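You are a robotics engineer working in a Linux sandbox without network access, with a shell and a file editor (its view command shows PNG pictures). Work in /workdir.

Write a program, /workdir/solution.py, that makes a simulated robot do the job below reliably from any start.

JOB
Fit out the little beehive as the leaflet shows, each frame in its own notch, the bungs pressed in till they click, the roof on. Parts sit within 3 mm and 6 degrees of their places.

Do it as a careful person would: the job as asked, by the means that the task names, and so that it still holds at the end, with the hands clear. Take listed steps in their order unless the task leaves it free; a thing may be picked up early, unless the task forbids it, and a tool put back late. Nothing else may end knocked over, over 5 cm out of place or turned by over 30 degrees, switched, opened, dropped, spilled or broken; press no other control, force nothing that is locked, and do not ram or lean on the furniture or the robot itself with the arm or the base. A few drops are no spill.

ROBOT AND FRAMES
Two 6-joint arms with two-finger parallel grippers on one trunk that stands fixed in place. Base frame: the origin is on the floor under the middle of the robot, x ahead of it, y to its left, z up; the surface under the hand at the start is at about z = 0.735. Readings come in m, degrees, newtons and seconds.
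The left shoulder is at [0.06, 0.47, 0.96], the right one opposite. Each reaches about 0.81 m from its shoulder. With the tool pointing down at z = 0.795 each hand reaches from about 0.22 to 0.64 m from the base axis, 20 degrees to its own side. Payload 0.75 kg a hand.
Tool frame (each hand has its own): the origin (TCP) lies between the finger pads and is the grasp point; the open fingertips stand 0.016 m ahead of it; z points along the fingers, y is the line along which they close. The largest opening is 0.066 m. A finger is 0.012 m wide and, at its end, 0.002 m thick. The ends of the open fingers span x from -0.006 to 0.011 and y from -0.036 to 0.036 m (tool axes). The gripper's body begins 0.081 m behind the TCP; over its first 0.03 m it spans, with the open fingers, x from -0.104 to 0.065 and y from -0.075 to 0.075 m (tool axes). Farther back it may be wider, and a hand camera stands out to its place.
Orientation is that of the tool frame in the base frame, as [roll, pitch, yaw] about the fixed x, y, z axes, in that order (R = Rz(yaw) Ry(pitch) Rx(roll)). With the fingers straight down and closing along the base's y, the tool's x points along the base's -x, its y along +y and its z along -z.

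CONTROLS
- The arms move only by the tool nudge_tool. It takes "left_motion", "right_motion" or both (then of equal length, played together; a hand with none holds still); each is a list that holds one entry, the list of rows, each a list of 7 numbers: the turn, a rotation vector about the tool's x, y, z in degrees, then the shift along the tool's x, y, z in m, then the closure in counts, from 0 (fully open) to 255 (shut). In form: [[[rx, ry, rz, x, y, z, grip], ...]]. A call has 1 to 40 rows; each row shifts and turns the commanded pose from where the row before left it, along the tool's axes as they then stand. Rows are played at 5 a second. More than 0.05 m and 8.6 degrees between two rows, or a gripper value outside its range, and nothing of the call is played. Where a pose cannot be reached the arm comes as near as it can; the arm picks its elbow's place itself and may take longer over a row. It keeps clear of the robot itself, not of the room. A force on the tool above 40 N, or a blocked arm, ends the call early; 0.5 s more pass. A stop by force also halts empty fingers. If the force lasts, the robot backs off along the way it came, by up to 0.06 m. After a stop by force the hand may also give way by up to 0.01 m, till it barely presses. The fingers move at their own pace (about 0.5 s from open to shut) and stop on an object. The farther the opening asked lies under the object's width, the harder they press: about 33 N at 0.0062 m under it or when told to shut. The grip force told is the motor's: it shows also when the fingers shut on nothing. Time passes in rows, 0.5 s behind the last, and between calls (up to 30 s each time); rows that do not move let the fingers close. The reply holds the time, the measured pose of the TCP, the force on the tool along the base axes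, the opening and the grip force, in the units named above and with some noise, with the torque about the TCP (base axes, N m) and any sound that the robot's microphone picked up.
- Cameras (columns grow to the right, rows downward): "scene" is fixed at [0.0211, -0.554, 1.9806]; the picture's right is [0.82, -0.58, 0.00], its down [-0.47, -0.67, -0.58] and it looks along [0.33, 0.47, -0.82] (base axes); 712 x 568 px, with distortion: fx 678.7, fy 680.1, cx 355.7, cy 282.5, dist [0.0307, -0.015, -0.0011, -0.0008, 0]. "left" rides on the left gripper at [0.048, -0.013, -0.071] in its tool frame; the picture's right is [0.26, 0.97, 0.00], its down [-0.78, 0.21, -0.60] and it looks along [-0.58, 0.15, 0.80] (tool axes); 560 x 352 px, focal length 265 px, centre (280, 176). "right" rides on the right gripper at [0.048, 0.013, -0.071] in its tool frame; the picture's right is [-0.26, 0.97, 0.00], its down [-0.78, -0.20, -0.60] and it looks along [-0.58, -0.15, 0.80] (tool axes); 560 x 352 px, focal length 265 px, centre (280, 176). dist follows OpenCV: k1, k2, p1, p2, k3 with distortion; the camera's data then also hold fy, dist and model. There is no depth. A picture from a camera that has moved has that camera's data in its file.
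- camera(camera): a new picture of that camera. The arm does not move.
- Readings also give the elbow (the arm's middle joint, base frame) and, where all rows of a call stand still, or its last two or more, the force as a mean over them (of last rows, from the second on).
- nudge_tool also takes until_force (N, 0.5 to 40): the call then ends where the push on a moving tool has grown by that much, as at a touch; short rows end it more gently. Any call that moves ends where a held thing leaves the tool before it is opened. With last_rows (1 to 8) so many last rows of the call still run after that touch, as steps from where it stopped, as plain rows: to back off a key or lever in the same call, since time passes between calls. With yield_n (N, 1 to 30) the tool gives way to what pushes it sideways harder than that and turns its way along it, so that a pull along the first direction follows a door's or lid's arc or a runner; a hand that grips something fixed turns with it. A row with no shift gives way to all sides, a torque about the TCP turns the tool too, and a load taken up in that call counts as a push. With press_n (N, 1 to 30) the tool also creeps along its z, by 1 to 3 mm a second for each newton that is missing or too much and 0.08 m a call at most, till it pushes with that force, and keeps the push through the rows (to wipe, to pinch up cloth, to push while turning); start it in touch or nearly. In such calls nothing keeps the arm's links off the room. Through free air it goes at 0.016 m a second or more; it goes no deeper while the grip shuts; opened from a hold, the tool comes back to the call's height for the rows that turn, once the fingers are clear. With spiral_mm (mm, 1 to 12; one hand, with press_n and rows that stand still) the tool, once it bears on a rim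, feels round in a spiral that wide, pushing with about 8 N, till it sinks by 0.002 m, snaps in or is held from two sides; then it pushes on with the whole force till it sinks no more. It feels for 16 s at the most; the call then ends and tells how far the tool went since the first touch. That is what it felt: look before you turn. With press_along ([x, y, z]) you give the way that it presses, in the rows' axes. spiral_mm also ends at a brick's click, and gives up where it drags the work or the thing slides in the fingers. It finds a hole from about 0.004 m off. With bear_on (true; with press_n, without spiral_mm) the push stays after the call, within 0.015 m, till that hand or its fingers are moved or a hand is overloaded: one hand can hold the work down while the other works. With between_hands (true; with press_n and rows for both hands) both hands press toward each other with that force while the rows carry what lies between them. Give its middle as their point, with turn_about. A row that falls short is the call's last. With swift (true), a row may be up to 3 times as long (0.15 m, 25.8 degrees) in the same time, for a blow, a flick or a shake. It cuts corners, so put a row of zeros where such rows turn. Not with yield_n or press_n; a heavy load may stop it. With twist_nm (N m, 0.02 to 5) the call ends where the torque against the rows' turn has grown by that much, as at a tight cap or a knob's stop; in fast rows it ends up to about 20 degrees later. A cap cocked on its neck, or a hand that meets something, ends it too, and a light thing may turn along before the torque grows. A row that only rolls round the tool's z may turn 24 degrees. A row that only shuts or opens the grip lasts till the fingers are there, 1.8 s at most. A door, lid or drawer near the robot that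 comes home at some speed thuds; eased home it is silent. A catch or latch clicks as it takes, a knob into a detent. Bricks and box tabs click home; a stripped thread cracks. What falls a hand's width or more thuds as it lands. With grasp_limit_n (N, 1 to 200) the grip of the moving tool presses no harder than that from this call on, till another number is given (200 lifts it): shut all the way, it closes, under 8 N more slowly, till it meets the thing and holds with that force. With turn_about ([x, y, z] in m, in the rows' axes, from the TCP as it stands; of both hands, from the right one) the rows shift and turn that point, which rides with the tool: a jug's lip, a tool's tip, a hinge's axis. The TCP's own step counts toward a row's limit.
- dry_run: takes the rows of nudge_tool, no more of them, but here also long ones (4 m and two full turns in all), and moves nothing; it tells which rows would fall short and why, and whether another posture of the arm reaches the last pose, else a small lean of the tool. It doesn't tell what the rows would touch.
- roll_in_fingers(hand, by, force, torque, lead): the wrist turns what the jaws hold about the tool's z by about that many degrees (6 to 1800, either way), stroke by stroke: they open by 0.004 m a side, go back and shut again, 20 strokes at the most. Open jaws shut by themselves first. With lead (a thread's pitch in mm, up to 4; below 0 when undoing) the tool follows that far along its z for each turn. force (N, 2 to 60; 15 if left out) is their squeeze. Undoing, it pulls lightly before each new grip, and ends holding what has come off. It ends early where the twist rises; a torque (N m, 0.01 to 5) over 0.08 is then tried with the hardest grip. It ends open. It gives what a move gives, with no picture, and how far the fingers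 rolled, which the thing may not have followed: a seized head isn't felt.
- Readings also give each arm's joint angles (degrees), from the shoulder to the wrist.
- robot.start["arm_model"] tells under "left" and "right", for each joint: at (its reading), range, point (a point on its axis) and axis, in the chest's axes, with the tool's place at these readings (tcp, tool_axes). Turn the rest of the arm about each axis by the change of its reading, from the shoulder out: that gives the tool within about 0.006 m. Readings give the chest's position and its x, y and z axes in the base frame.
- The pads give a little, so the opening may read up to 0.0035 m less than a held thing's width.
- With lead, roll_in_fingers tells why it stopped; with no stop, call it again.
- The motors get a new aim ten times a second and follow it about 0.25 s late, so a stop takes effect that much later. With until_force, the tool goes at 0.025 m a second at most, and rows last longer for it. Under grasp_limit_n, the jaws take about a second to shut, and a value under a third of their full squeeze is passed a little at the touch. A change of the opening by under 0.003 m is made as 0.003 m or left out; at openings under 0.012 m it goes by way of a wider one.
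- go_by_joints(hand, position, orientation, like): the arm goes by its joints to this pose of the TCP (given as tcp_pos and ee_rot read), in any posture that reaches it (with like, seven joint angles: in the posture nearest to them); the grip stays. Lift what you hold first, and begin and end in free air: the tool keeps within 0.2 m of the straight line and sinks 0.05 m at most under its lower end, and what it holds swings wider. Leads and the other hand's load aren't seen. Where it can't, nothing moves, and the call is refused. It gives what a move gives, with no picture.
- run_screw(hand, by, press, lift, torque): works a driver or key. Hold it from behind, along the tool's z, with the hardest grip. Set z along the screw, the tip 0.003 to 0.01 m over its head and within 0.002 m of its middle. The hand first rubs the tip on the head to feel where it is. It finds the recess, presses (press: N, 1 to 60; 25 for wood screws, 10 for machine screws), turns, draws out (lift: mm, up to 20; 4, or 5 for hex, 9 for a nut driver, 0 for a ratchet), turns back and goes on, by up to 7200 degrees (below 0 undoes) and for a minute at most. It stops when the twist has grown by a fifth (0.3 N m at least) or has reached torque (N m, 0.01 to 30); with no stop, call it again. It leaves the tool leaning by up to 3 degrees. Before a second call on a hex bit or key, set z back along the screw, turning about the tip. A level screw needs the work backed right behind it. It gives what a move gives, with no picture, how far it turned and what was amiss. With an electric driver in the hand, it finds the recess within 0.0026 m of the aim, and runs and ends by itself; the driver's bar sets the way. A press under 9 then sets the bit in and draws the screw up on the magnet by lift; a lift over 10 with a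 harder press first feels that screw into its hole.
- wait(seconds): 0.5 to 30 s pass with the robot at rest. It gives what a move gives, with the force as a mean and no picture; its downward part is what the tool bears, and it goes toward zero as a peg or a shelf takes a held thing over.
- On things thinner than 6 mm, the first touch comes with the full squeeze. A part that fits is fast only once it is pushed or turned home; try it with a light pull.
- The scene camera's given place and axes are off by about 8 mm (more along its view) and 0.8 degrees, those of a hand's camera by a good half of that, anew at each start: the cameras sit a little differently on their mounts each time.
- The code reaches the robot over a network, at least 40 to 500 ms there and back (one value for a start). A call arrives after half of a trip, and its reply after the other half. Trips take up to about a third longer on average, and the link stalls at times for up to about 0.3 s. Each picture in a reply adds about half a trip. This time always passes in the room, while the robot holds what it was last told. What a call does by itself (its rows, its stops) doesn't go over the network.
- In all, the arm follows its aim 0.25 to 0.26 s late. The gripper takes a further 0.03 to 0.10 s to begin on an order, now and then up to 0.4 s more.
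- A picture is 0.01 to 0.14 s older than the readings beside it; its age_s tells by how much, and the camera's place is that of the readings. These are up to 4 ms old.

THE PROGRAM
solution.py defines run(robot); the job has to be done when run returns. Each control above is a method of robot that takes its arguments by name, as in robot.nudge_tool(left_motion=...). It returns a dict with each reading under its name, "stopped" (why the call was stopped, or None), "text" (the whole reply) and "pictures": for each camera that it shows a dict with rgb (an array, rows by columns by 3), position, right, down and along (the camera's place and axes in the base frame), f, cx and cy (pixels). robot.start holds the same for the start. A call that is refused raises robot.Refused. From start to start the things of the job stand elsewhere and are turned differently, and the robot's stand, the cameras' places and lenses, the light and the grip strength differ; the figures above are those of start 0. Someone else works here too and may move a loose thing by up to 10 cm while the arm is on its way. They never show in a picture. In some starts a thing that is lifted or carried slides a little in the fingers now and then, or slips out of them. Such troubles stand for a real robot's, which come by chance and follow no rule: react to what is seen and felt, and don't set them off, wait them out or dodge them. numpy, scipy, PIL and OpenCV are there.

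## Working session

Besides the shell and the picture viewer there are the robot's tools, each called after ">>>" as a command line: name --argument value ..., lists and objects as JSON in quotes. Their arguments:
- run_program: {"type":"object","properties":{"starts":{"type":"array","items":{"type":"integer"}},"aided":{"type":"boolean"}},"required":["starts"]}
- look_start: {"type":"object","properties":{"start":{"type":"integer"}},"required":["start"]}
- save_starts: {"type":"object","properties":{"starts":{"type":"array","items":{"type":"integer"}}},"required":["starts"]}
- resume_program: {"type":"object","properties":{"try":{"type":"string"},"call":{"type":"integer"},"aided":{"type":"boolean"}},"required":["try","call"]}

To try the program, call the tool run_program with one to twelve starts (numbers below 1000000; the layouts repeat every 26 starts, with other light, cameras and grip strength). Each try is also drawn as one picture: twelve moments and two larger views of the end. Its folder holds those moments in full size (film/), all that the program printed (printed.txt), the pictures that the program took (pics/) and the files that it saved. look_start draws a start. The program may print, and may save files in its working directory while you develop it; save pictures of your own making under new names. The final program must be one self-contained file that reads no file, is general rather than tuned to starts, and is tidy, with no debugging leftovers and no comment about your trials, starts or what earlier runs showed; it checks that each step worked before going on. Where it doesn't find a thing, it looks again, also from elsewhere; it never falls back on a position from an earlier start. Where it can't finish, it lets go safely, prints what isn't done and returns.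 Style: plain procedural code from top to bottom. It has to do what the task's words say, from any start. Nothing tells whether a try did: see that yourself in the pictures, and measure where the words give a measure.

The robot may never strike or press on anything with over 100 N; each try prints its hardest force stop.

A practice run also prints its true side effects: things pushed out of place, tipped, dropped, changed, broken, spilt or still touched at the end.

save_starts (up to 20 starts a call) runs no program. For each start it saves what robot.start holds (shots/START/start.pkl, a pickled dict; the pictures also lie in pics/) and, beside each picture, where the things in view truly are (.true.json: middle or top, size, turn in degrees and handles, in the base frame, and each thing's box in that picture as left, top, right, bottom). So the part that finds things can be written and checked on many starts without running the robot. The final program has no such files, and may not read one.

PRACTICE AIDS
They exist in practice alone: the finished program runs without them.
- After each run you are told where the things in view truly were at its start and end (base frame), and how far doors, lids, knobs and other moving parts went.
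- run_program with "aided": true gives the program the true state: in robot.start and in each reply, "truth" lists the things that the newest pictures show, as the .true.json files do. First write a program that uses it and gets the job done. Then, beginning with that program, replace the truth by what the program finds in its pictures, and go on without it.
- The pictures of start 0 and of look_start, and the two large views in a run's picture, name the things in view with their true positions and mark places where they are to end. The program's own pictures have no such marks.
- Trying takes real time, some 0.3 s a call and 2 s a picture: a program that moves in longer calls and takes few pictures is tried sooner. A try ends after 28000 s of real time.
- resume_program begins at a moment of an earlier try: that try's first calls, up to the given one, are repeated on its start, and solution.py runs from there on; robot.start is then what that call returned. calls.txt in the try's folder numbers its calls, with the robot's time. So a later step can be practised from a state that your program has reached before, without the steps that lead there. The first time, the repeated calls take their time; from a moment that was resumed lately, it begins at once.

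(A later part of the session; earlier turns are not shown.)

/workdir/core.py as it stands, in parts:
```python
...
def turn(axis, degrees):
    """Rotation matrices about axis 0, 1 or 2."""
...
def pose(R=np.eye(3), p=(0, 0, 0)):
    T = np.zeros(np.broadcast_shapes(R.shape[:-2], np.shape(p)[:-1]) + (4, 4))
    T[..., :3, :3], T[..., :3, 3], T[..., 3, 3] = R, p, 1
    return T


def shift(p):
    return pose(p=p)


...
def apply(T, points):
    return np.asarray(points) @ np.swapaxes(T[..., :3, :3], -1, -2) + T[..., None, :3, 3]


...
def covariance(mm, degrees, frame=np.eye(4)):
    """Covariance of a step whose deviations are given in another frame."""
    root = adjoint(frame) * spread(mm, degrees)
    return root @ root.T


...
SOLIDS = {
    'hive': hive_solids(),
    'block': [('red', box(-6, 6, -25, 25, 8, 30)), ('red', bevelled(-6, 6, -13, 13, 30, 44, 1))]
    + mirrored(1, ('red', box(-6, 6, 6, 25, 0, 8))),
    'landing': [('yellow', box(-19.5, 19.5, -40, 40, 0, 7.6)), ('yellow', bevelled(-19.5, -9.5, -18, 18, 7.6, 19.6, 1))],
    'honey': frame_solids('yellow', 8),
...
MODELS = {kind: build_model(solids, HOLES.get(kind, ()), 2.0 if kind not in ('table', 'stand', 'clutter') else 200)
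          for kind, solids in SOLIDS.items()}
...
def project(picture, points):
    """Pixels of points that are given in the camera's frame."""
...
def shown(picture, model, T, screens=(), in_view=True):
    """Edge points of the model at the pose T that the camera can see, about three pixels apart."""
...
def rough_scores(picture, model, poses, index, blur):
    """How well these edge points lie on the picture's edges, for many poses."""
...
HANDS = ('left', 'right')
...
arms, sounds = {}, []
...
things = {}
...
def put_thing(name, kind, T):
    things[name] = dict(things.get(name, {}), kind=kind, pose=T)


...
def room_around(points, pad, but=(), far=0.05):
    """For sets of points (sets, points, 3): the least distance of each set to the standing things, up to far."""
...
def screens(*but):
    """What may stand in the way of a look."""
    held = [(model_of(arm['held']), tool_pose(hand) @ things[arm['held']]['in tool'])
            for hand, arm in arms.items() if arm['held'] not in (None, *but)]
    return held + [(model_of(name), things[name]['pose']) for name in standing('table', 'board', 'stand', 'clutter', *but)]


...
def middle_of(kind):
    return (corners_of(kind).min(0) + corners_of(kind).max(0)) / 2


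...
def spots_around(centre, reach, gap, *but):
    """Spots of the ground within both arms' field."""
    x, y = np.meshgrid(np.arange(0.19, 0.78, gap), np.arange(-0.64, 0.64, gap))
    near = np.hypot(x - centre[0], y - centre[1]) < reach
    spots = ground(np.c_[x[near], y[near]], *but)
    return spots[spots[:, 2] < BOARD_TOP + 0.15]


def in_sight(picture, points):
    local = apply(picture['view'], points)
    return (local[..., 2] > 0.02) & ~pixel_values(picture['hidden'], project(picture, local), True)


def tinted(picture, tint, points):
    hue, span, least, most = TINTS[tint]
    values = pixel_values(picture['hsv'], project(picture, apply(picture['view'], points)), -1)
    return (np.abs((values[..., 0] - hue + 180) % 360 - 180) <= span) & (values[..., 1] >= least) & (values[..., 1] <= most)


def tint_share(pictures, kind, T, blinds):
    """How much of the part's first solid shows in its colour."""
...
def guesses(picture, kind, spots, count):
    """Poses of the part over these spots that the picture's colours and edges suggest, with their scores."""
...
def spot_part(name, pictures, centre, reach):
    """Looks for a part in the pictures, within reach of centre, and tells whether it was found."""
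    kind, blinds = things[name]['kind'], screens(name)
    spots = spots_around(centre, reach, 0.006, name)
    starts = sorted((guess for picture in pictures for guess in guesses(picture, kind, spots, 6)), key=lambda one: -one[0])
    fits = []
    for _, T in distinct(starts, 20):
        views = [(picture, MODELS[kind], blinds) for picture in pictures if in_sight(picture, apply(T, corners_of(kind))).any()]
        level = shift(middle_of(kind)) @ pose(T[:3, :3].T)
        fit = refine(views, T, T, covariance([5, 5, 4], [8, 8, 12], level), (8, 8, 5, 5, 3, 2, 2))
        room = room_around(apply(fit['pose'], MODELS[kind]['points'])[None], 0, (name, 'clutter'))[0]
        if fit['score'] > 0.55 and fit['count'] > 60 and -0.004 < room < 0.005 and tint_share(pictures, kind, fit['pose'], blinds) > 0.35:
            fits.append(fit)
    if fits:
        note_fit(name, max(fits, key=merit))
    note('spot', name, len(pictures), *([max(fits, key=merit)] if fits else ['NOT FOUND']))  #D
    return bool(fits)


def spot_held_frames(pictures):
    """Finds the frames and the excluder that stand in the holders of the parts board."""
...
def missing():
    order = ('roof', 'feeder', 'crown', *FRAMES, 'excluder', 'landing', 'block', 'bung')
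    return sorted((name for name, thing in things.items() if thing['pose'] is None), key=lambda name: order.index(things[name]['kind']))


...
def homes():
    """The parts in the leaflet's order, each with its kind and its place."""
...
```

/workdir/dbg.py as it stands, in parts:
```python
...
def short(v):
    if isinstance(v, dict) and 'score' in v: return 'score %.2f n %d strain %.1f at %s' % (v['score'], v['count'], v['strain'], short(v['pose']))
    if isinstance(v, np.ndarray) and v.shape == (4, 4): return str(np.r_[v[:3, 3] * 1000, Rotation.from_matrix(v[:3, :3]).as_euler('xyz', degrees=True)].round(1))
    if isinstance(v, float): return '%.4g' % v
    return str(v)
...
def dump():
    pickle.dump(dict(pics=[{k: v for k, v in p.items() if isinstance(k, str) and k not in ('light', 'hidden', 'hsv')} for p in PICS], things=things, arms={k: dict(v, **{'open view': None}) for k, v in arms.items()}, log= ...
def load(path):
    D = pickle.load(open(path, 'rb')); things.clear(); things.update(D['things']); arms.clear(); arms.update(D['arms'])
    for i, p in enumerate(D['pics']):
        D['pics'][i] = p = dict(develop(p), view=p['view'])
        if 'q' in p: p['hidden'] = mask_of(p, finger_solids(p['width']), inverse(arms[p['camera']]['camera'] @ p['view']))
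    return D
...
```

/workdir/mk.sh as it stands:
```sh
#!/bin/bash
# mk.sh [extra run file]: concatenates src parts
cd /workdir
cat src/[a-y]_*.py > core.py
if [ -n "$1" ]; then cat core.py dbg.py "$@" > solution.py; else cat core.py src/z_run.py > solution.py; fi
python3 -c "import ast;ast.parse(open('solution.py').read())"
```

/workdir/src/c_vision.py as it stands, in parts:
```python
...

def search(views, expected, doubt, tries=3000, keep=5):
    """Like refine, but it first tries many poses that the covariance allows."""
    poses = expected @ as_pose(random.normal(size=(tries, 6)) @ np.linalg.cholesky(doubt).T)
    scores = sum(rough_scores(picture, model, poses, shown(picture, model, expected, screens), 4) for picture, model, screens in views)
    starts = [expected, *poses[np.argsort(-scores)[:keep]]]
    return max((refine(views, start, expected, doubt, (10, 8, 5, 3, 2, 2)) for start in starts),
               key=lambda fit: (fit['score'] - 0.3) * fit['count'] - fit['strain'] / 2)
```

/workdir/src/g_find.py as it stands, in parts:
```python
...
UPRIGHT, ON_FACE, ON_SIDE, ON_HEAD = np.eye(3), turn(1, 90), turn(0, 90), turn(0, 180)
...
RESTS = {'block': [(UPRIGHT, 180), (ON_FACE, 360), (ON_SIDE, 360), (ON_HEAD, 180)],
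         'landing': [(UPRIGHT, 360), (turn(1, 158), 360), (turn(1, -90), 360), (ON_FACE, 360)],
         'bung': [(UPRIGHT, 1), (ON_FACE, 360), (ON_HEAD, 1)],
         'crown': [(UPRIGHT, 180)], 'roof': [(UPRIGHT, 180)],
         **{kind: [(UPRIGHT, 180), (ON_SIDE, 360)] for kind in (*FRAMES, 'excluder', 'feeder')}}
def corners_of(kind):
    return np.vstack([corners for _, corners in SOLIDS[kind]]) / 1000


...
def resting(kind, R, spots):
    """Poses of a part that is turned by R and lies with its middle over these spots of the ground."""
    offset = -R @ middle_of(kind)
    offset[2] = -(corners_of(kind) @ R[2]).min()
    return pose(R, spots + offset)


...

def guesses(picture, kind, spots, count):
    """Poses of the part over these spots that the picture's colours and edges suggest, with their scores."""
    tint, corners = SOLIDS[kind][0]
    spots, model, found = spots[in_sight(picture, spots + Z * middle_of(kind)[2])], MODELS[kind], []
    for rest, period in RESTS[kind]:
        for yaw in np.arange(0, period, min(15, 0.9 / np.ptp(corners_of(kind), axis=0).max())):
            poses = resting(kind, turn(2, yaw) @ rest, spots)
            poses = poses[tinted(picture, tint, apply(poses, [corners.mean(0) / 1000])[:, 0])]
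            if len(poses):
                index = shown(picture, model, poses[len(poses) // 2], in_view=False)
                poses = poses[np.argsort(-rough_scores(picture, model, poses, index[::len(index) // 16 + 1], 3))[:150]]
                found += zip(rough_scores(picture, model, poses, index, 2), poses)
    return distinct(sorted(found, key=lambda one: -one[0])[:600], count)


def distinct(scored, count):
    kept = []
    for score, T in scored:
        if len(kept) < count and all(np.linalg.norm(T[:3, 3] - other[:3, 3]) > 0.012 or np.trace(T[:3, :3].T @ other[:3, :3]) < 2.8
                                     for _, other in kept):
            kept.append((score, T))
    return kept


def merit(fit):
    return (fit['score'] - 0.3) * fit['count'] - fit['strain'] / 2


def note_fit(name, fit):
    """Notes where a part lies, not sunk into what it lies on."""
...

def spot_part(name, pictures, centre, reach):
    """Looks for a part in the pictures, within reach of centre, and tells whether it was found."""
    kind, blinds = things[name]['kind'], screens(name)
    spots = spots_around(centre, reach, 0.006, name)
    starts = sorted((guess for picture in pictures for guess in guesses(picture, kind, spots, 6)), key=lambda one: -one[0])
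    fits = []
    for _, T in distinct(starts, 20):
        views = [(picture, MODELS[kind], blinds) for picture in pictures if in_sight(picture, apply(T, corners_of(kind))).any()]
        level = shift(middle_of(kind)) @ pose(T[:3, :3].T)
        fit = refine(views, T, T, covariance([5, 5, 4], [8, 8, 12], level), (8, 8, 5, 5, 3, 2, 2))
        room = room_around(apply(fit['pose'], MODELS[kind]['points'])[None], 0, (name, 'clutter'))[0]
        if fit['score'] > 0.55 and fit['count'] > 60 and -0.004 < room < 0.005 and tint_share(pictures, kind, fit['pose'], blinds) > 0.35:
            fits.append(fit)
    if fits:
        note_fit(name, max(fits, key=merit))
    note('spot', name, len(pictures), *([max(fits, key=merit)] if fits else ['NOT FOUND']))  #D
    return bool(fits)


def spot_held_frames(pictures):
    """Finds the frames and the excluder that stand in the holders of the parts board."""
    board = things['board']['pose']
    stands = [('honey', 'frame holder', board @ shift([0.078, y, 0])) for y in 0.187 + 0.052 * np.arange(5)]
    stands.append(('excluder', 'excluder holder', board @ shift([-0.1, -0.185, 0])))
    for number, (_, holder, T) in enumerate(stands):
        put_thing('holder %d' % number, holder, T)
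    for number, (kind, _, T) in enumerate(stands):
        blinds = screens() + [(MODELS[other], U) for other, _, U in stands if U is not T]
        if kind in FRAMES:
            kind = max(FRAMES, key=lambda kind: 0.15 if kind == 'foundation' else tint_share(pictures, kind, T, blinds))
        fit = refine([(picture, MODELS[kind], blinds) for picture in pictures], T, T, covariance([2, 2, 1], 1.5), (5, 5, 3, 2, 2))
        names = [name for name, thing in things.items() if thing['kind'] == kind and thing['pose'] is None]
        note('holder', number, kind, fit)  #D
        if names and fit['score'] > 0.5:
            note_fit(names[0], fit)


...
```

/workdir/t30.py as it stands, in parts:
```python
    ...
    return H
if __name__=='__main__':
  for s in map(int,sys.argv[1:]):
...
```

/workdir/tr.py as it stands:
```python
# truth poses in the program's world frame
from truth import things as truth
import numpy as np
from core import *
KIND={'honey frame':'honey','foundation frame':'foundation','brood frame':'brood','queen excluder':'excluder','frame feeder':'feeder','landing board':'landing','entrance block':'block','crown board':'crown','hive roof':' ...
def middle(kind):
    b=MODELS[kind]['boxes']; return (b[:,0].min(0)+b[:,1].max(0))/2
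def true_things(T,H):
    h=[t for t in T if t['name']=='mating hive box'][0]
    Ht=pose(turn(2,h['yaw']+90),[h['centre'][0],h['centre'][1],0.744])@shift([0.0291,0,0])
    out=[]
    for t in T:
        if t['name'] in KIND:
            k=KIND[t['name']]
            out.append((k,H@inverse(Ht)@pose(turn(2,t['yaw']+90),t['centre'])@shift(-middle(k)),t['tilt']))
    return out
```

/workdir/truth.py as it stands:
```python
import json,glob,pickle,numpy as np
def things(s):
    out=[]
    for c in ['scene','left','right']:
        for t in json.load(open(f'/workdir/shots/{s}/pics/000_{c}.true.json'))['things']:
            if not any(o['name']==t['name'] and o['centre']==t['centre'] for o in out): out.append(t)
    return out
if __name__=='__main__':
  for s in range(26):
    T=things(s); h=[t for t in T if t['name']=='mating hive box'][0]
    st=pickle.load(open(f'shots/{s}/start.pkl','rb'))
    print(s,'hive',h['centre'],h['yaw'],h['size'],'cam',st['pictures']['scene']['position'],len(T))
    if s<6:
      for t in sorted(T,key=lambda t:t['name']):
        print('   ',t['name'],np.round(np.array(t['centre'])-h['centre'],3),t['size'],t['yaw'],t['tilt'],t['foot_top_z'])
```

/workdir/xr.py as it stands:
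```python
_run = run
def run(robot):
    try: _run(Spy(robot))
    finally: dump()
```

```bash
cd /workdir && cat > t50.py <<'EOF'
# extracts survey picture sets -> v/det/<run>.pkl
import sys,glob
exec(open('core.py').read()); exec(open('dbg.py').read())
os.makedirs('v/det',exist_ok=True)
for path in sys.argv[1:]:
    if not os.path.exists(path+'/log.pkl'): continue
    D=pickle.load(open(path+'/log.pkl','rb')); P=D['pics']
    if '019' in path: S=[p for p in P if p['tag']=='survey']
    else: S=[p for p in P if 'roof' in p['things']][:8]
    sc=[p for p in P if p['camera']=='scene'][0]
    pickle.dump(dict(pics=[sc]+S,things=S[-1]['things'],arms=S[-1]['arms']),open('v/det/%s.pkl'%os.path.basename(path),'wb'))
    print(path,len(S),list(S[-1]['things'])[:7])
EOF
python3 t50.py runs/019_* runs/032_* runs/033_*
```

```text
runs/019_start0 6 ['hive', 'board', 'table', 'clutter', 'leaflet', 'stand']
runs/019_start1 6 ['hive', 'board', 'table', 'clutter', 'leaflet', 'stand']
runs/019_start10 6 ['hive', 'board', 'table', 'clutter', 'leaflet', 'stand']
runs/019_start13 6 ['hive', 'board', 'table', 'clutter', 'leaflet', 'stand']
runs/019_start14 6 ['hive', 'board', 'table', 'clutter', 'leaflet', 'stand']
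runs/019_start17 6 ['hive', 'board', 'table', 'clutter', 'leaflet', 'stand']
runs/019_start20 6 ['hive', 'board', 'table', 'clutter', 'leaflet', 'stand']
runs/019_start21 6 ['hive', 'board', 'table', 'clutter', 'leaflet', 'stand']
runs/019_start23 6 ['hive', 'board', 'table', 'clutter', 'leaflet', 'stand']
runs/019_start3 6 ['hive', 'board', 'table', 'clutter', 'leaflet', 'stand']
runs/019_start5 6 ['hive', 'board', 'table', 'clutter', 'leaflet', 'stand']
runs/019_start8 6 ['hive', 'board', 'table', 'clutter', 'leaflet', 'stand']
runs/032_start2 8 ['hive', 'board', 'table', 'clutter', 'leaflet', 'stand', 'entrance block']
runs/032_start3 8 ['hive', 'board', 'table', 'clutter', 'leaflet', 'stand', 'entrance block']
runs/032_start4 8 ['hive', 'board', 'table', 'clutter', 'leaflet', 'stand', 'entrance block']
runs/032_start7 8 ['hive', 'board', 'table', 'clutter', 'leaflet', 'stand', 'entrance block']
runs/032_start9 8 ['hive', 'board', 'table', 'clutter', 'leaflet', 'stand', 'entrance block']
runs/033_start0 8 ['hive', 'board', 'table', 'clutter', 'leaflet', 'stand', 'entrance block']
runs/033_start1 8 ['hive', 'board', 'table', 'clutter', 'leaflet', 'stand', 'entrance block']
runs/033_start2 8 ['hive', 'board', 'table', 'clutter', 'leaflet', 'stand', 'entrance block']
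runs/033_start3 8 ['hive', 'board', 'table', 'clutter', 'leaflet', 'stand', 'entrance block']
runs/033_start9 8 ['hive', 'board', 'table', 'clutter', 'leaflet', 'stand', 'entrance block']
```

```bash
cd /workdir && cat > t51.py <<'EOF'
# detector benchmark: t51.py names(comma) runs-glob 'old=>new'...
import sys,glob
src=open('core.py').read()
for a in sys.argv[3:]:
    x,y=a.split('=>'); assert x in src,x; src=src.replace(x,y)
exec(src); exec(open('dbg.py').read())
def note(*a): pass
from tr import true_things, truth
_refine=refine; FITS=[]
def refine(*a,**k):
    f=_refine(*a,**k); FITS.append(f); return f
want=sys.argv[1].split(',')
def prepare(path):
    D=load(path); s=int(path.split('start')[1][:-4]); H=things['hive']['pose']
    for n in list(things):
        if n not in ('hive','board','table','clutter','leaflet','stand'): del things[n]
    for n,k,_ in homes(): put_thing(n,k,None)
    pics=D['pics']
    for h in HANDS: arms[h]['held']=None
    spot_held_frames(pics)
    return pics,true_things(truth(s),H),H
if __name__=='__main__':
  for path in sorted(sum((glob.glob('v/det/'+g+'.pkl') for g in sys.argv[2].split(',')),[])):
    pics,tt,H=prepare(path); out=[]
    for name in missing():
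        k=things[name]['kind']
        def err(T): return min(np.linalg.norm(apply(T,[middle_of(k)])[0]-apply(U,[middle_of(k)])[0]) for kk,U,_ in tt if kk==k)*1000
        if k not in want and want!=['all']:
            if k in('roof','feeder','crown'): things[name].update(pose=[U for kk,U,_ in tt if kk==k][0])
            continue
        t=time.time(); FITS.clear(); blinds=screens(name)
        ok=spot_part(name,pics,H[:3,3]-0.1*X,1)
        F=sorted(FITS,key=merit,reverse=True)
        good=[f for f in F if err(f['pose'])<8]; bad=[f for f in F if err(f['pose'])>=8]
        sh=lambda f:'%.2f n%d t%.2f up%.1f'%(f['score'],f['count'],tint_share(pics,k,f['pose'],blinds),f['pose'][2,2])
        T=things[name]['pose']; tl=[tl for kk,U,tl in tt if kk==k]
        print(path[6:-4],k,'%.0fs'%(time.time()-t),'err %.1f tilt %.0f/%s'%(err(T),np.degrees(np.arccos(T[2,2])),tl) if ok else 'NOT FOUND','| good',[sh(f) for f in good[:1]],'bad',[sh(f) for f in bad[:1]],flush=True)
EOF
./mk.sh xr.py; (python3 t51.py landing,block '019*' > v/o1.txt &  python3 t51.py landing,block '03*' > v/o2.txt; wait); cat v/o1.txt v/o2.txt
```

```text
019_start0 landing 3s err 1.9 tilt 1/[0] | good ['0.73 n554 t0.99 up1.0'] bad ['0.72 n339 t0.99 up-1.0']
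019_start0 block 2s NOT FOUND | good ['0.56 n405 t1.00 up-0.1'] bad ['0.39 n393 t0.98 up0.1']
019_start1 landing 4s err 1.2 tilt 1/[0] | good ['0.84 n325 t0.98 up1.0'] bad ['0.81 n177 t0.98 up-1.0']
019_start1 block 1s err 0.9 tilt 1/[0] | good ['0.79 n168 t1.00 up1.0'] bad ['0.55 n116 t1.00 up-0.0']
019_start10 landing 3s err 0.8 tilt 1/[0] | good ['0.81 n424 t0.98 up1.0'] bad ['0.66 n272 t0.99 up-1.0']
019_start10 block 2s err 0.9 tilt 1/[0] | good ['0.64 n271 t1.00 up1.0'] bad ['0.35 n272 t0.81 up1.0']
019_start13 landing 3s err 1.6 tilt 10/[11] | good ['0.79 n503 t0.98 up1.0'] bad ['0.71 n318 t0.98 up-1.0']
019_start13 block 1s err 0.6 tilt 1/[0] | good ['0.73 n244 t0.97 up1.0'] bad ['0.45 n243 t0.62 up1.0']
019_start14 landing 3s err 1.0 tilt 0/[0] | good ['0.80 n382 t1.00 up1.0'] bad ['0.82 n234 t1.00 up-1.0']
019_start14 block 1s NOT FOUND | good ['0.43 n150 t1.00 up-0.0'] bad ['0.47 n186 t0.94 up1.0']
019_start17 landing 3s err 0.9 tilt 1/[0] | good ['0.73 n416 t0.99 up1.0'] bad ['0.84 n260 t0.99 up-1.0']
019_start17 block 2s err 0.9 tilt 1/[0] | good ['0.72 n346 t1.00 up1.0'] bad ['0.38 n286 t0.99 up-1.0']
019_start20 landing 3s err 1.4 tilt 1/[0] | good ['0.84 n459 t0.96 up1.0'] bad ['0.53 n461 t0.92 up1.0']
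019_start20 block 2s err 2.0 tilt 16/[17] | good ['0.79 n327 t1.00 up1.0'] bad ['0.45 n288 t1.00 up-1.0']
019_start21 landing 3s err 1.1 tilt 21/[23] | good ['0.83 n460 t1.00 up0.9'] bad ['0.71 n321 t1.00 up-0.9']
019_start21 block 2s err 1.2 tilt 1/[0] | good ['0.76 n373 t1.00 up1.0'] bad ['0.34 n302 t0.91 up-0.0']
019_start23 landing 3s err 1.1 tilt 1/[0] | good ['0.78 n526 t1.00 up1.0'] bad ['0.42 n269 t0.65 up0.0']
019_start23 block 1s err 0.8 tilt 1/[0] | good ['0.73 n192 t0.98 up1.0'] bad ['0.47 n176 t0.76 up1.0']
019_start3 landing 3s err 0.6 tilt 0/[0] | good ['0.75 n726 t0.99 up1.0'] bad ['0.82 n446 t0.99 up-1.0']
019_start3 block 1s err 1.0 tilt 1/[0] | good ['0.74 n274 t1.00 up1.0'] bad ['0.41 n217 t0.65 up-1.0']
019_start5 landing 3s NOT FOUND | good ['0.46 n240 t0.99 up-0.9'] bad ['0.44 n223 t0.36 up-0.7']
019_start5 block 2s err 1.9 tilt 16/[17] | good ['0.69 n335 t1.00 up1.0'] bad ['0.50 n324 t0.99 up-1.0']
019_start8 landing 3s err 1.3 tilt 7/[8] | good ['0.73 n598 t0.72 up1.0'] bad ['0.57 n178 t0.98 up0.1']
019_start8 block 2s err 0.8 tilt 89/[90] | good ['0.67 n417 t0.91 up0.0'] bad ['0.42 n428 t0.75 up-0.0']
032_start2 landing 4s err 3.3 tilt 8/[8] | good ['0.76 n248 t0.91 up1.0'] bad ['0.60 n202 t0.93 up-1.0']
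032_start2 block 2s err 2.6 tilt 1/[0] | good ['0.74 n272 t0.97 up1.0'] bad ['0.41 n290 t0.87 up1.0']
032_start3 landing 3s err 1.1 tilt 1/[0] | good ['0.79 n420 t1.00 up1.0'] bad ['0.69 n267 t1.00 up-1.0']
032_start3 block 2s err 1.5 tilt 1/[0] | good ['0.79 n224 t1.00 up1.0'] bad ['0.40 n265 t0.01 up-0.0']
032_start4 landing 4s err 786.1 tilt 90/[0] | good [] bad ['0.56 n296 t0.75 up0.0']
032_start4 block 2s err 0.9 tilt 1/[0] | good ['0.76 n259 t0.99 up1.0'] bad ['0.63 n75 t0.11 up1.0']
032_start7 landing 4s NOT FOUND | good [] bad ['0.55 n310 t0.00 up0.0']
032_start7 block 2s err 0.6 tilt 2/[0] | good ['0.72 n374 t1.00 up1.0'] bad ['0.46 n180 t0.06 up-0.1']
032_start9 landing 4s err 1100.7 tilt 96/[0] | good [] bad ['0.40 n337 t0.10 up-0.1']
032_start9 block 2s err 2.1 tilt 1/[0] | good ['0.77 n343 t1.00 up1.0'] bad ['0.42 n356 t0.85 up1.0']
033_start0 landing 4s err 1.5 tilt 1/[0] | good ['0.76 n460 t1.00 up1.0'] bad ['0.49 n350 t0.37 up-0.9']
033_start0 block 2s NOT FOUND | good ['0.57 n260 t1.00 up0.0'] bad ['0.40 n249 t0.75 up-0.0']
033_start1 landing 4s err 0.9 tilt 1/[0] | good ['0.83 n649 t0.97 up1.0'] bad ['0.81 n387 t0.97 up-1.0']
033_start1 block 2s err 1.6 tilt 2/[0] | good ['0.76 n271 t1.00 up1.0'] bad ['0.45 n292 t0.92 up1.0']
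033_start2 landing 3s err 3.6 tilt 7/[8] | good ['0.76 n253 t0.89 up1.0'] bad ['0.59 n204 t0.91 up-1.0']
033_start2 block 2s err 2.5 tilt 1/[0] | good ['0.73 n276 t1.00 up1.0'] bad ['0.40 n295 t0.73 up1.0']
033_start3 landing 4s err 1.0 tilt 1/[0] | good ['0.79 n366 t1.00 up1.0'] bad ['0.70 n237 t1.00 up-1.0']
033_start3 block 2s err 1.3 tilt 1/[0] | good ['0.78 n237 t1.00 up1.0'] bad ['0.56 n115 t0.05 up-1.0']
033_start9 landing 4s err 4.1 tilt 166/[0] | good ['0.64 n233 t0.99 up-1.0'] bad ['0.71 n197 t0.94 up-0.9']
033_start9 block 2s err 2.5 tilt 2/[0] | good ['0.78 n141 t1.00 up1.0'] bad ['0.45 n155 t0.80 up1.0']
```

```bash
cd /workdir && cat > t52.py <<'EOF'
# crops of a part's true place in the survey pictures: t52.py kind run...
import sys
argv=sys.argv; sys.argv=['','all','']
from t51 import *
rows=[]
for run in argv[2:]:
    pics,tt,H=prepare('v/det/%s.pkl'%run); k=argv[1]; U=[U for kk,U,_ in tt if kk==k][0]; c=apply(U,[middle_of(k)])
    print(run,short(U))
    ims=[]
    for p in pics:
        if in_sight(p,c)[0]:
            u=project(p,apply(p['view'],c))[0].astype(int)
            f=refine([(p,MODELS[k],screens())],U,U,covariance(4,5))
            print('   ',p['camera'],u,short(f), 'hsv',p['hsv'][u[1],u[0]])
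            im=cv2.copyMakeBorder(p['rgb'][...,::-1],60,60,60,60,0)[u[1]:u[1]+120,u[0]:u[0]+120]
            ims.append(cv2.resize(im,None,fx=2,fy=2,interpolation=cv2.INTER_CUBIC))
    ims=(ims+[np.zeros((240,240,3),np.uint8)]*6)[:6]
    rows.append(np.hstack(ims))
cv2.imwrite('v/m.png',np.vstack(rows))
EOF
python3 t52.py landing 032_start4 032_start7 032_start9 019_start5
```

```text
032_start4 [ 274.2 -420.   735.2    0.     0.   161.6]
    scene [398 458] score 0.82 n 92 strain 0.0 at [ 273.8 -420.3  734.8   -0.5   -0.3  161.6] hsv [ 53.91   0.53 245.75]
032_start7 [ 425.7 -472.7  742.2    0.     0.  -171. ]
    scene [388 468] score 0.80 n 127 strain 1.1 at [ 426.8 -471.9  743.3   -4.5   -0.1 -172. ] hsv [ 50.78   0.41 254.77]
    right [416 167] score 0.70 n 98 strain 0.5 at [ 426.8 -472.9  742.4   -3.     0.2 -169.7] hsv [ 50.12   0.61 254.74]
    right [423  10] score 0.76 n 119 strain 0.6 at [ 426.7 -472.7  742.4   -3.2   -1.1 -169.5] hsv [ 49.09   0.53 236.22]
032_start9 [ 379.9 -443.9  744.2    0.     0.  -115.3]
    scene [535 147] score 0.72 n 79 strain 0.2 at [ 381.4 -444.3  745.3    0.2   -0.7 -115.1] hsv [ 52.95   0.4  253.67]
    right [463  86] score 0.86 n 195 strain 0.4 at [ 381.5 -445.3  742.7   -0.8   -0.5 -115.3] hsv [ 52.89   0.49 220.03]
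    right [ 32 150] score 0.77 n 196 strain 0.3 at [ 381.  -445.3  743.2   -0.6   -0.2 -115.4] hsv [ 50.48   0.64 185.45]
019_start5 [ 295.8 -380.8  735.2    0.     0.  -164.1]
    scene [538 195] score 0.80 n 58 strain 0.0 at [ 295.2 -381.   735.3    0.5    0.  -163.5] hsv [ 51.25   0.42 251.8 ]
    right [273 243] score 0.73 n 92 strain 0.1 at [ 296.1 -381.4  735.9    0.3   -0.6 -163.2] hsv [ 53.77   0.35 249.98]
    right [247  98] score 0.69 n 201 strain 0.1 at [ 296.7 -381.2  736.3    0.1   -0.3 -163.6] hsv [ 52.31   0.45 241.31]
```

View /workdir/v/m.png

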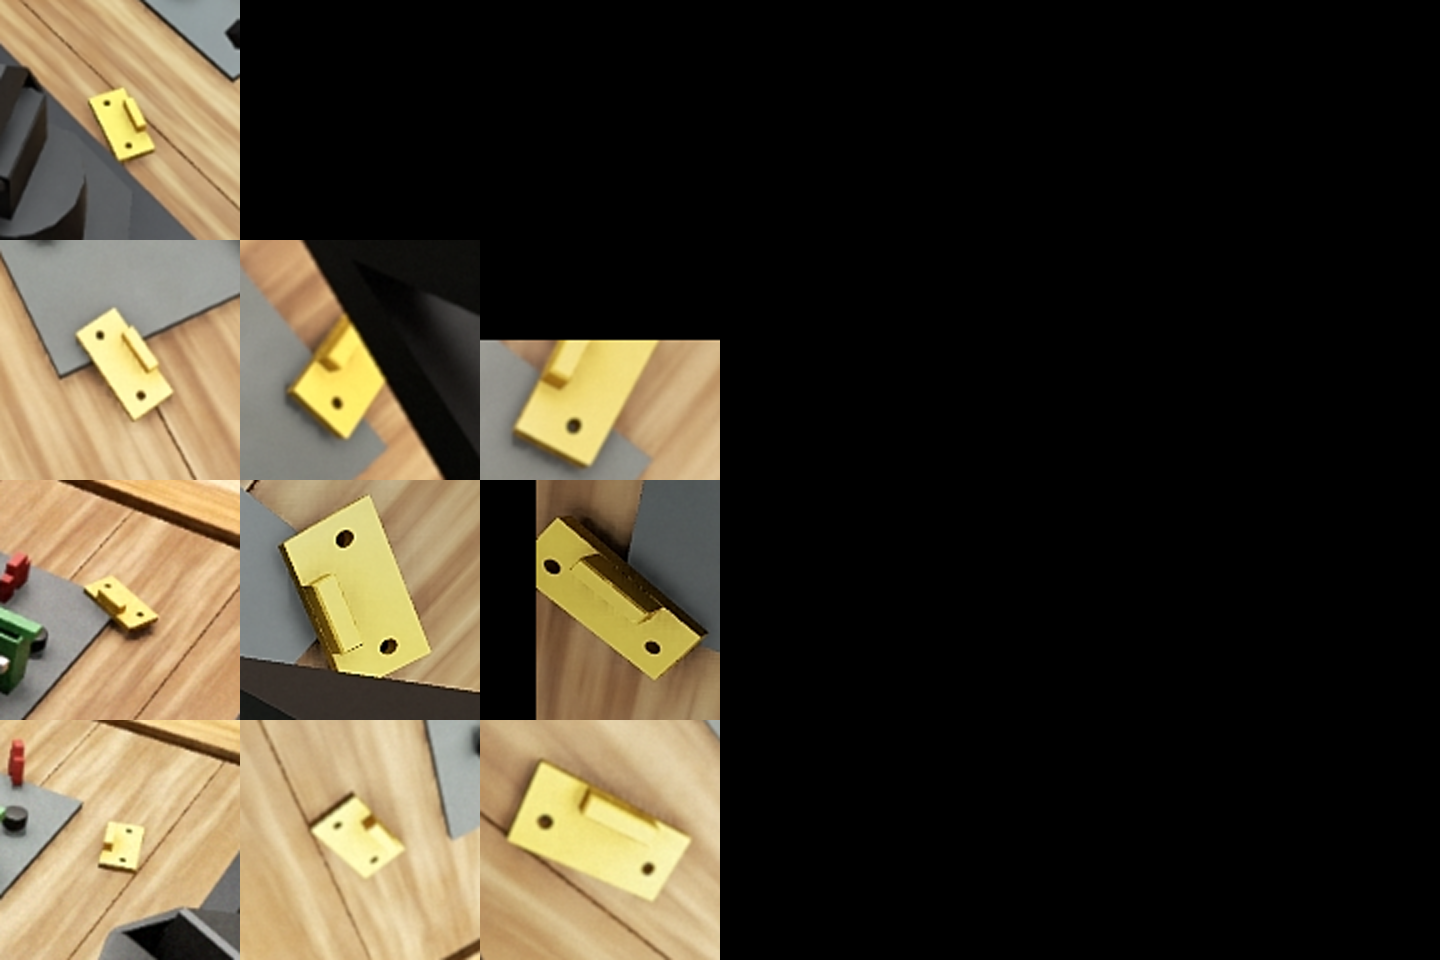

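```bash
cd /workdir && cat > t53.py <<'EOF'
import sys
argv=sys.argv; sys.argv=['','all','']
from t51 import *
for run in argv[2:]:
    pics,tt,H=prepare('v/det/%s.pkl'%run); k=argv[1]; U=[U for kk,U,_ in tt if kk==k][0]; c=apply(U,[middle_of(k)])
    for n in ('roof','feeder','crown board'): things[n]['pose']=[U for kk,U,_ in tt if kk==things[n]['kind']][0]
    print(run,short(U))
    spots=spots_around(H[:3,3],1,0.006)
    print(' nearest spot',spots[np.linalg.norm(spots-c,axis=1).argmin()],c)
    for p in pics:
        if in_sight(p,c)[0]:
            print('  ',p['camera'],'true score',rough_scores(p,MODELS[k],U[None],shown(p,MODELS[k],U,in_view=False),2), tinted(p,SOLIDS[k][0][0],apply(U,[SOLIDS[k][0][1].mean(0)/1000])))
            for s,T in guesses(p,k,spots,6): print('       %.2f'%s,short(T))
EOF
python3 t53.py landing 032_start4 032_start9
```

```text
032_start4 [ 274.2 -420.   735.2    0.     0.   161.6]
 nearest spot [ 0.27 -0.42  0.74] [[ 0.27 -0.42  0.74]]
   scene true score [0.69] [ True]
       0.69 [694.  424.2 754.5 -90.  -90.    0. ]
       0.69 [610.  262.2 845.5 -90.  -90.    0. ]
       0.69 [688.  412.2 763.5 -90.  -90.    0. ]
       0.67 [622.  268.2 845.5 -90.  -90.    0. ]
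       0.67 [682.  250.2 763.5 -90.  -90.    0. ]
       0.67 [ 672.2  340.9  763.5 -112.5  -90.     0. ]
032_start9 [ 379.9 -443.9  744.2    0.     0.  -115.3]
 nearest spot [ 0.38 -0.44  0.74] [[ 0.38 -0.44  0.75]]
   scene true score [0.62] [ True]
       0.84 [706.  629.8 754.5  90.  -90.    0. ]
       0.83 [652.  635.8 754.5  90.  -90.    0. ]
       0.82 [664.  635.8 754.5  90.  -90.    0. ]
       0.80 [718.  629.8 754.5  90.  -90.    0. ]
       0.80 [634.  635.8 754.5  90.  -90.    0. ]
       0.79 [676.  635.8 754.5  90.  -90.    0. ]
   right true score [0.55] [ True]
       0.52 [ 383.4 -438.6  758.4  180.    22.    67.5]
       0.51 [ 380.6 -445.4  758.4  180.    22.  -112.5]
       0.49 [ 396.9 -175.8  763.5 -157.5  -90.     0. ]
       0.47 [ 403.4 -182.6  758.4  180.    22.    22.5]
       0.47 [ 406.  -163.8  763.5  -90.   -90.     0. ]
       0.47 [ 382.  -448.   744.     0.     0.  -112.5]
   right true score [0.61] [ True]
       0.58 [ 376.  -448.   735.     0.     0.  -112.5]
       0.58 [ 389.4 -438.6  758.4  180.    22.    67.5]
       0.57 [ 377.4 -444.6  749.4  180.    22.    67.5]
       0.57 [ 382.  -442.   744.     0.     0.  -112.5]
       0.48 [ 386.  -445.1  758.4 -180.    22.  -123.7]
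       0.48 [ 392.  -463.1  749.4 -180.    22.  -123.7]<sys>:0: UserWarning: Gimbal lock detected. Setting third angle to zero since it is not possible to uniquely determine all angles.
```

```bash
cd /workdir && grep -n "STOP" runs/0[23]*/notes.txt | cut -c1-200 | head -40; grep -n "left the tool\|slipp" runs/*/calls.txt runs/*/printed.txt | cut -c1-200 | head -20; for r in runs/03[23]_*; do echo $r $(grep -c "closed" $r/notes.txt); done
```

```text
runs/033_start4/notes.txt:47:[131 442s] STOP None ["left hand out of reach, approached as far as the arm can: row 36 (row 36: the arm would meet the robot's body; short by 0.006 m and 3.0 degrees)"]
runs/033_start4/notes.txt:48:[132 443s] STOP None ["left hand out of reach, approached as far as the arm can: row 1 (row 1: the arm would meet the robot's body; short by 0.004 m and 2.0 degrees)"]
runs/032_start2/printed.txt:250:[546 980s] STOP stopped in row 5 (left hand): the held thing left the tool; the commanded pose is now the measured one []
runs/032_start2/printed.txt:253:The frame 3 slipped out of the fingers.
runs/032_start4/printed.txt:422:[921 1656s] STOP stopped in row 11 (left hand): the held thing left the tool; the commanded pose is now the measured one []
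runs/032_start4/printed.txt:425:The frame 1 slipped out of the fingers.
runs/032_start1
runs/032_start2
runs/032_start3
runs/032_start4
runs/032_start7
runs/032_start9
runs/033_start0 13
runs/033_start1 29
runs/033_start2 1
runs/033_start3 10
runs/033_start4 11
runs/033_start9 1grep: runs/032_start1/notes.txt: No such file or directory
grep: runs/032_start2/notes.txt: No such file or directory
grep: runs/032_start3/notes.txt: No such file or directory
grep: runs/032_start4/notes.txt: No such file or directory
grep: runs/032_start7/notes.txt: No such file or directory
grep: runs/032_start9/notes.txt: No such file or directory
```

```bash
cd /workdir && for r in runs/032_*; do echo $r $(grep -c "closed" $r/printed.txt); done; sed -n 240,256p runs/032_start2/printed.txt | cut -c1-220; sed -n 414,428p runs/032_start4/printed.txt | cut -c1-220; cat t44.py
```

```text
runs/032_start1 4
runs/032_start2 17
runs/032_start3 10
runs/032_start4 21
runs/032_start7 16
runs/032_start9 5
[527 931s] seated frame 4 drop 0 left 1.5
[531 937s] hive 2 score 0.85 n 913 [-0.4 -0.1  0.3 -0.   0.   0. ]
[531 937s] confirm frame 4 score 0.82 n 182 strain 2.0 at [540.7 -17.7 771.4  -2.8   0.5  -0.1]
[531 937s] MISS frame 4 [ 0.4  -0.61 -0.56] 2.9
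[531 937s] CHECKPOINT
[535 954s] confirm frame 3 score 0.83 n 269 strain 4.5 at [623.  387.6 744.7   2.1  -0.1  -0.6]
[535 954s] PLAN frame 3 left 3.942 0 [ 608.   384.6  829.4 -177.6  -30.1   -1.8] True
[538 969s] before frame 3 score 0.76 n 209 strain 0.7 at [622.6 387.  744.6   1.5  -0.2  -0.5] [-0.4 -0.5 -0.  -0.6 -0.1  0.1] opening 0.04
   lower 3.4 0.0 -10.3 r0.6 o0 f3 | 1.3 0.8 -7.4 r0.1 o0 f3 | -0.9 -0.0 -5.7 r0.5 o1 f4 | 0.1 -0.1 -3.7 r0.5 o0 f3 | -0.1 -0.3 -1.9 r0.5 o0 f3 | -0.0 -0.4 -0.7 r0.5 o0 f4 (6)
[545 977s] closed 0.017 0.018
[546 980s] STOP stopped in row 5 (left hand): the held thing left the tool; the commanded pose is now the measured one []
Trying again: the left arm was stopped while lifting.
[546 980s] TROUBLE the left arm was stopped while lifting
The frame 3 slipped out of the fingers.
[552 995s] spot frame 3 2 score 0.87 n 466 strain 0.3 at [624.9 386.1 743.4   0.9  -0.6  -0.4]
[552 995s] PLAN frame 3 left 4.037 0 [ 609.2  384.9  829.2 -179.   -30.6   -0.9] True
[555 1007s] before frame 3 score 0.71 n 312 strain 4.1 at [623.6 384.1 744.3  -0.3  -0.7  -0.4] [-1.3 -2.  -0.3 -1.2 -0.1 -0. ] opening 0.04
[909 1637s] hive 2 score 0.83 n 1072 [0.5 1.3 0.1 0.  0.  0.5]
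[909 1637s] HIVE MOVED [0.5 0.9 0.  0.  0.  0.4]
[909 1637s] confirm frame 1 score 0.92 n 207 strain 2.0 at [581.7  87.9 773.8   2.1  -0.   -0.5]
[909 1637s] MISS frame 1 [0.16 1.47 1.86] 2.108
[909 1637s] PLAN frame 1 left 6.52 10 [ 572.8   84.7  861.  -177.6  -30.    -1.7] True
[911 1642s] before frame 1 score 0.93 n 126 strain 0.1 at [581.4  88.1 773.4   2.    0.   -0.5] [-0.3  0.2 -0.4 -0.1  0.1 -0. ] opening 0.025
   lower 0.5 -0.3 -14.6 r0.5 o0 f3 | 1.0 -0.5 -9.4 r0.3 o0 f3 | 0.4 0.3 -7.5 r0.4 o1 f4 | 0.5 0.3 -4.2 r0.3 o0 f3 | 0.3 -0.4 -1.5 r0.2 o0 f3 | -0.2 -0.2 -1.2 r0.3 o1 f3 | -0.8 0.0 -0.9 r0.4 o2 f4 | -0.4 0.3 1.2 r0.6 o2 f
[920 1653s] closed 0.0186 0.018
[921 1656s] STOP stopped in row 11 (left hand): the held thing left the tool; the commanded pose is now the measured one []
Trying again: the left arm was stopped while lifting.
[921 1656s] TROUBLE the left arm was stopped while lifting
The frame 1 slipped out of the fingers.
[927 1678s] spot frame 1 2 score 0.84 n 297 strain 2.5 at [ 580.    88.   773.4   -1.4   -0.1 -180. ]
[927 1678s] MISS frame 1 [-1.46  2.08  1.5 ] 1.47
[927 1678s] PLAN frame 1 left 9.921 10 [571.9  85.8 864.1 178.5  24.9 179.4] True
import re,sys,glob,numpy as np
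np.set_printoptions(precision=1,suppress=True,linewidth=200)
for d in sys.argv[1:]:
    import os
    f=d+'/notes.txt' if os.path.exists(d+'/notes.txt') else d+'/printed.txt'
    L=open(f).read().split('\n'); prev=''; first=[]; hov=[]; tries=[]; n=0
    for i,l in enumerate(L):
        if '] held ' in l:
            v=np.array(re.search(r'\[([-\d. e]+)\] width',l).group(1).split(),float)
            if 'closed' in L[i-1] or 'closed' in L[i-2]: first.append(v); nxt=True
            elif nxt:
                nxt=False
                if np.abs(v[:3]).max()>1.2 or np.abs(v[3:]).max()>1.5: print('  slide?',l[:110])
        if l.startswith('   lower'): hov.append(np.array(re.sub('[rof]','',l[9:].split('|')[0].split('(')[0]).split(),float))
        if ' gate 0.018 ' in l: n+=1
        if ' seated ' in l: tries.append(n); n=0
    print(d,'carries',len(first),'gate tries',tries)
    if hov: hov=np.array(hov); print('  hover err rms',np.sqrt((hov[:,[0,1,3]]**2).mean(0)),'max',np.abs(hov[:,[0,1,3]]).max(0))
    if first: print('  first held rms',np.sqrt((np.array(first)**2).mean(0)),'max',np.abs(first).max(0))
```

```bash
cd /workdir && cp -r src v/src_bak4 && python3 - <<'EOF'
s=open('src/g_find.py').read()
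old=s[s.index("def guesses("):s.index("def distinct(")]
new='''def guesses(picture, kind, spots):
    """Poses of the part over these spots that the picture's colours and edges suggest, with their scores."""
    tint, corners = SOLIDS[kind][0]
    spots, model, best = spots[in_sight(picture, spots + Z * middle_of(kind)[2])], MODELS[kind], []
    for rest, period in RESTS[kind]:
        found = []
        for yaw in np.arange(0, period, min(15, 0.9 / np.ptp(corners_of(kind), axis=0).max())):
            poses = resting(kind, turn(2, yaw) @ rest, spots)
            poses = poses[tinted(picture, tint, apply(poses, [corners.mean(0) / 1000])[:, 0])]
            if len(poses):
                index = shown(picture, model, poses[len(poses) // 2], in_view=False)
                poses = poses[np.argsort(-rough_scores(picture, model, poses, index[::len(index) // 16 + 1], 3))[:150]]
                found += zip(rough_scores(picture, model, poses, index, 2) - 0.05 * (rest is not UPRIGHT), poses)
        best += distinct(found, 4)
    return best


'''
s=s.replace(old,new)
s=s.replace('''    kept = []
    for score, T in scored:
''','''    kept = []
    for score, T in sorted(scored, key=lambda one: -one[0])[:600]:
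''')
old=s[s.index("def spot_part("):s.index("def spot_held_frames(")]
new='''def lying_fits(name, pictures, spots, count, keep):
    """Fits of a part that lies somewhere over these spots, in its colour and in no other thing's place, the best first."""
    kind, blinds, fits = things[name]['kind'], screens(name), []
    for _, T in distinct([guess for picture in pictures for guess in guesses(picture, kind, spots)], count):
        views = [(picture, MODELS[kind], blinds) for picture in pictures if in_sight(picture, apply(T, corners_of(kind))).any()]
        fit = search(views, T, covariance([5, 5, 4], [8, 8, 12], shift(middle_of(kind)) @ pose(T[:3, :3].T)), 1 + 1000 * keep, keep)
        room = room_around(apply(fit['pose'], MODELS[kind]['points'])[None], 0, (name, 'clutter'))[0]
        if -0.006 < room < 0.006 and tint_share(pictures, kind, fit['pose'], blinds) > 0.35:
            fits.append(fit)
    return sorted(fits, key=merit, reverse=True)


def spot_part(name, pictures, centre, reach):
    """Looks for a part in the pictures, within reach of centre, and tells whether it was found."""
    fits = lying_fits(name, pictures, spots_around(centre, reach, 0.006, name), 30, 0)
    if fits:
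        middle = apply(fits[0]['pose'], [middle_of(things[name]['kind'])])[0]
        fits += lying_fits(name, pictures, spots_around(middle, 0.02, 0.003, name), 6, 2)
    fits = [fit for fit in fits if fit['score'] > 0.55 and fit['count'] > 80]
    if fits:
        note_fit(name, max(fits, key=merit))
    note('spot', name, len(pictures), *([max(fits, key=merit)] if fits else ['NOT FOUND']))  #D
    return bool(fits)


'''
s=s.replace(old,new)
s=s.replace("""         'landing': [(UPRIGHT, 360), (turn(1, 158), 360), (turn(1, -90), 360), (ON_FACE, 360)],
""","""         'landing': [(UPRIGHT, 360)],
""")
s=s.replace('''def merit(fit):
    return (fit['score'] - 0.3) * fit['count'] - fit['strain'] / 2


''','')
open('src/g_find.py','w').write(s)
s=open('src/c_vision.py').read()
s=s.replace('''def search(''','''def merit(fit):
    return (fit['score'] - 0.3) * fit['count'] - fit['strain'] / 2


def search(''').replace('''for start in starts),
               key=lambda fit: (fit['score'] - 0.3) * fit['count'] - fit['strain'] / 2)''','''for start in starts), key=merit)''')
open('src/c_vision.py','w').write(s)
EOF
./mk.sh xr.py; (python3 t51.py all '019*' > v/o1.txt &  python3 t51.py all '03*' > v/o2.txt; wait); cat v/o1.txt v/o2.txt | awk '{k=$2; n[k]++; t[k]+=$3; if ($4!="err" || $5>2.9 || $10<"['"'"'0.65") print} END{for(k in n) print k,n[k],t[k]/n[k]}'
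```

```text
019_start5 crown 7s err 0.5 tilt 0/[0] | good ['0.62 n1571 t0.64 up1.0'] bad ['0.42 n1559 t0.62 up1.0']
019_start5 bung 3s NOT FOUND | good ['0.70 n131 t0.83 up1.0'] bad ['0.49 n148 t1.00 up1.0']
032_start2 crown 8s err 3.2 tilt 0/[0] | good ['0.82 n2510 t0.95 up1.0'] bad ['0.60 n2500 t0.90 up1.0']
032_start2 landing 2s err 3.3 tilt 7/[8] | good ['0.76 n248 t0.91 up1.0'] bad ['0.65 n132 t0.00 up1.0']
033_start0 roof 7s err 2.9 tilt 0/[0] | good ['0.62 n2017 t1.00 up1.0'] bad ['0.51 n2060 t1.00 up1.0']
033_start2 crown 9s err 3.3 tilt 0/[0] | good ['0.82 n2506 t0.95 up1.0'] bad ['0.59 n2516 t0.90 up1.0']
033_start2 landing 3s err 3.6 tilt 7/[8] | good ['0.76 n253 t0.89 up1.0'] bad ['0.40 n428 t0.05 up1.0']
bung 44 3.15909
crown 22 7.36364
feeder 22 4.13636
block 22 3.13636
landing 22 2.59091
roof 22 6
```

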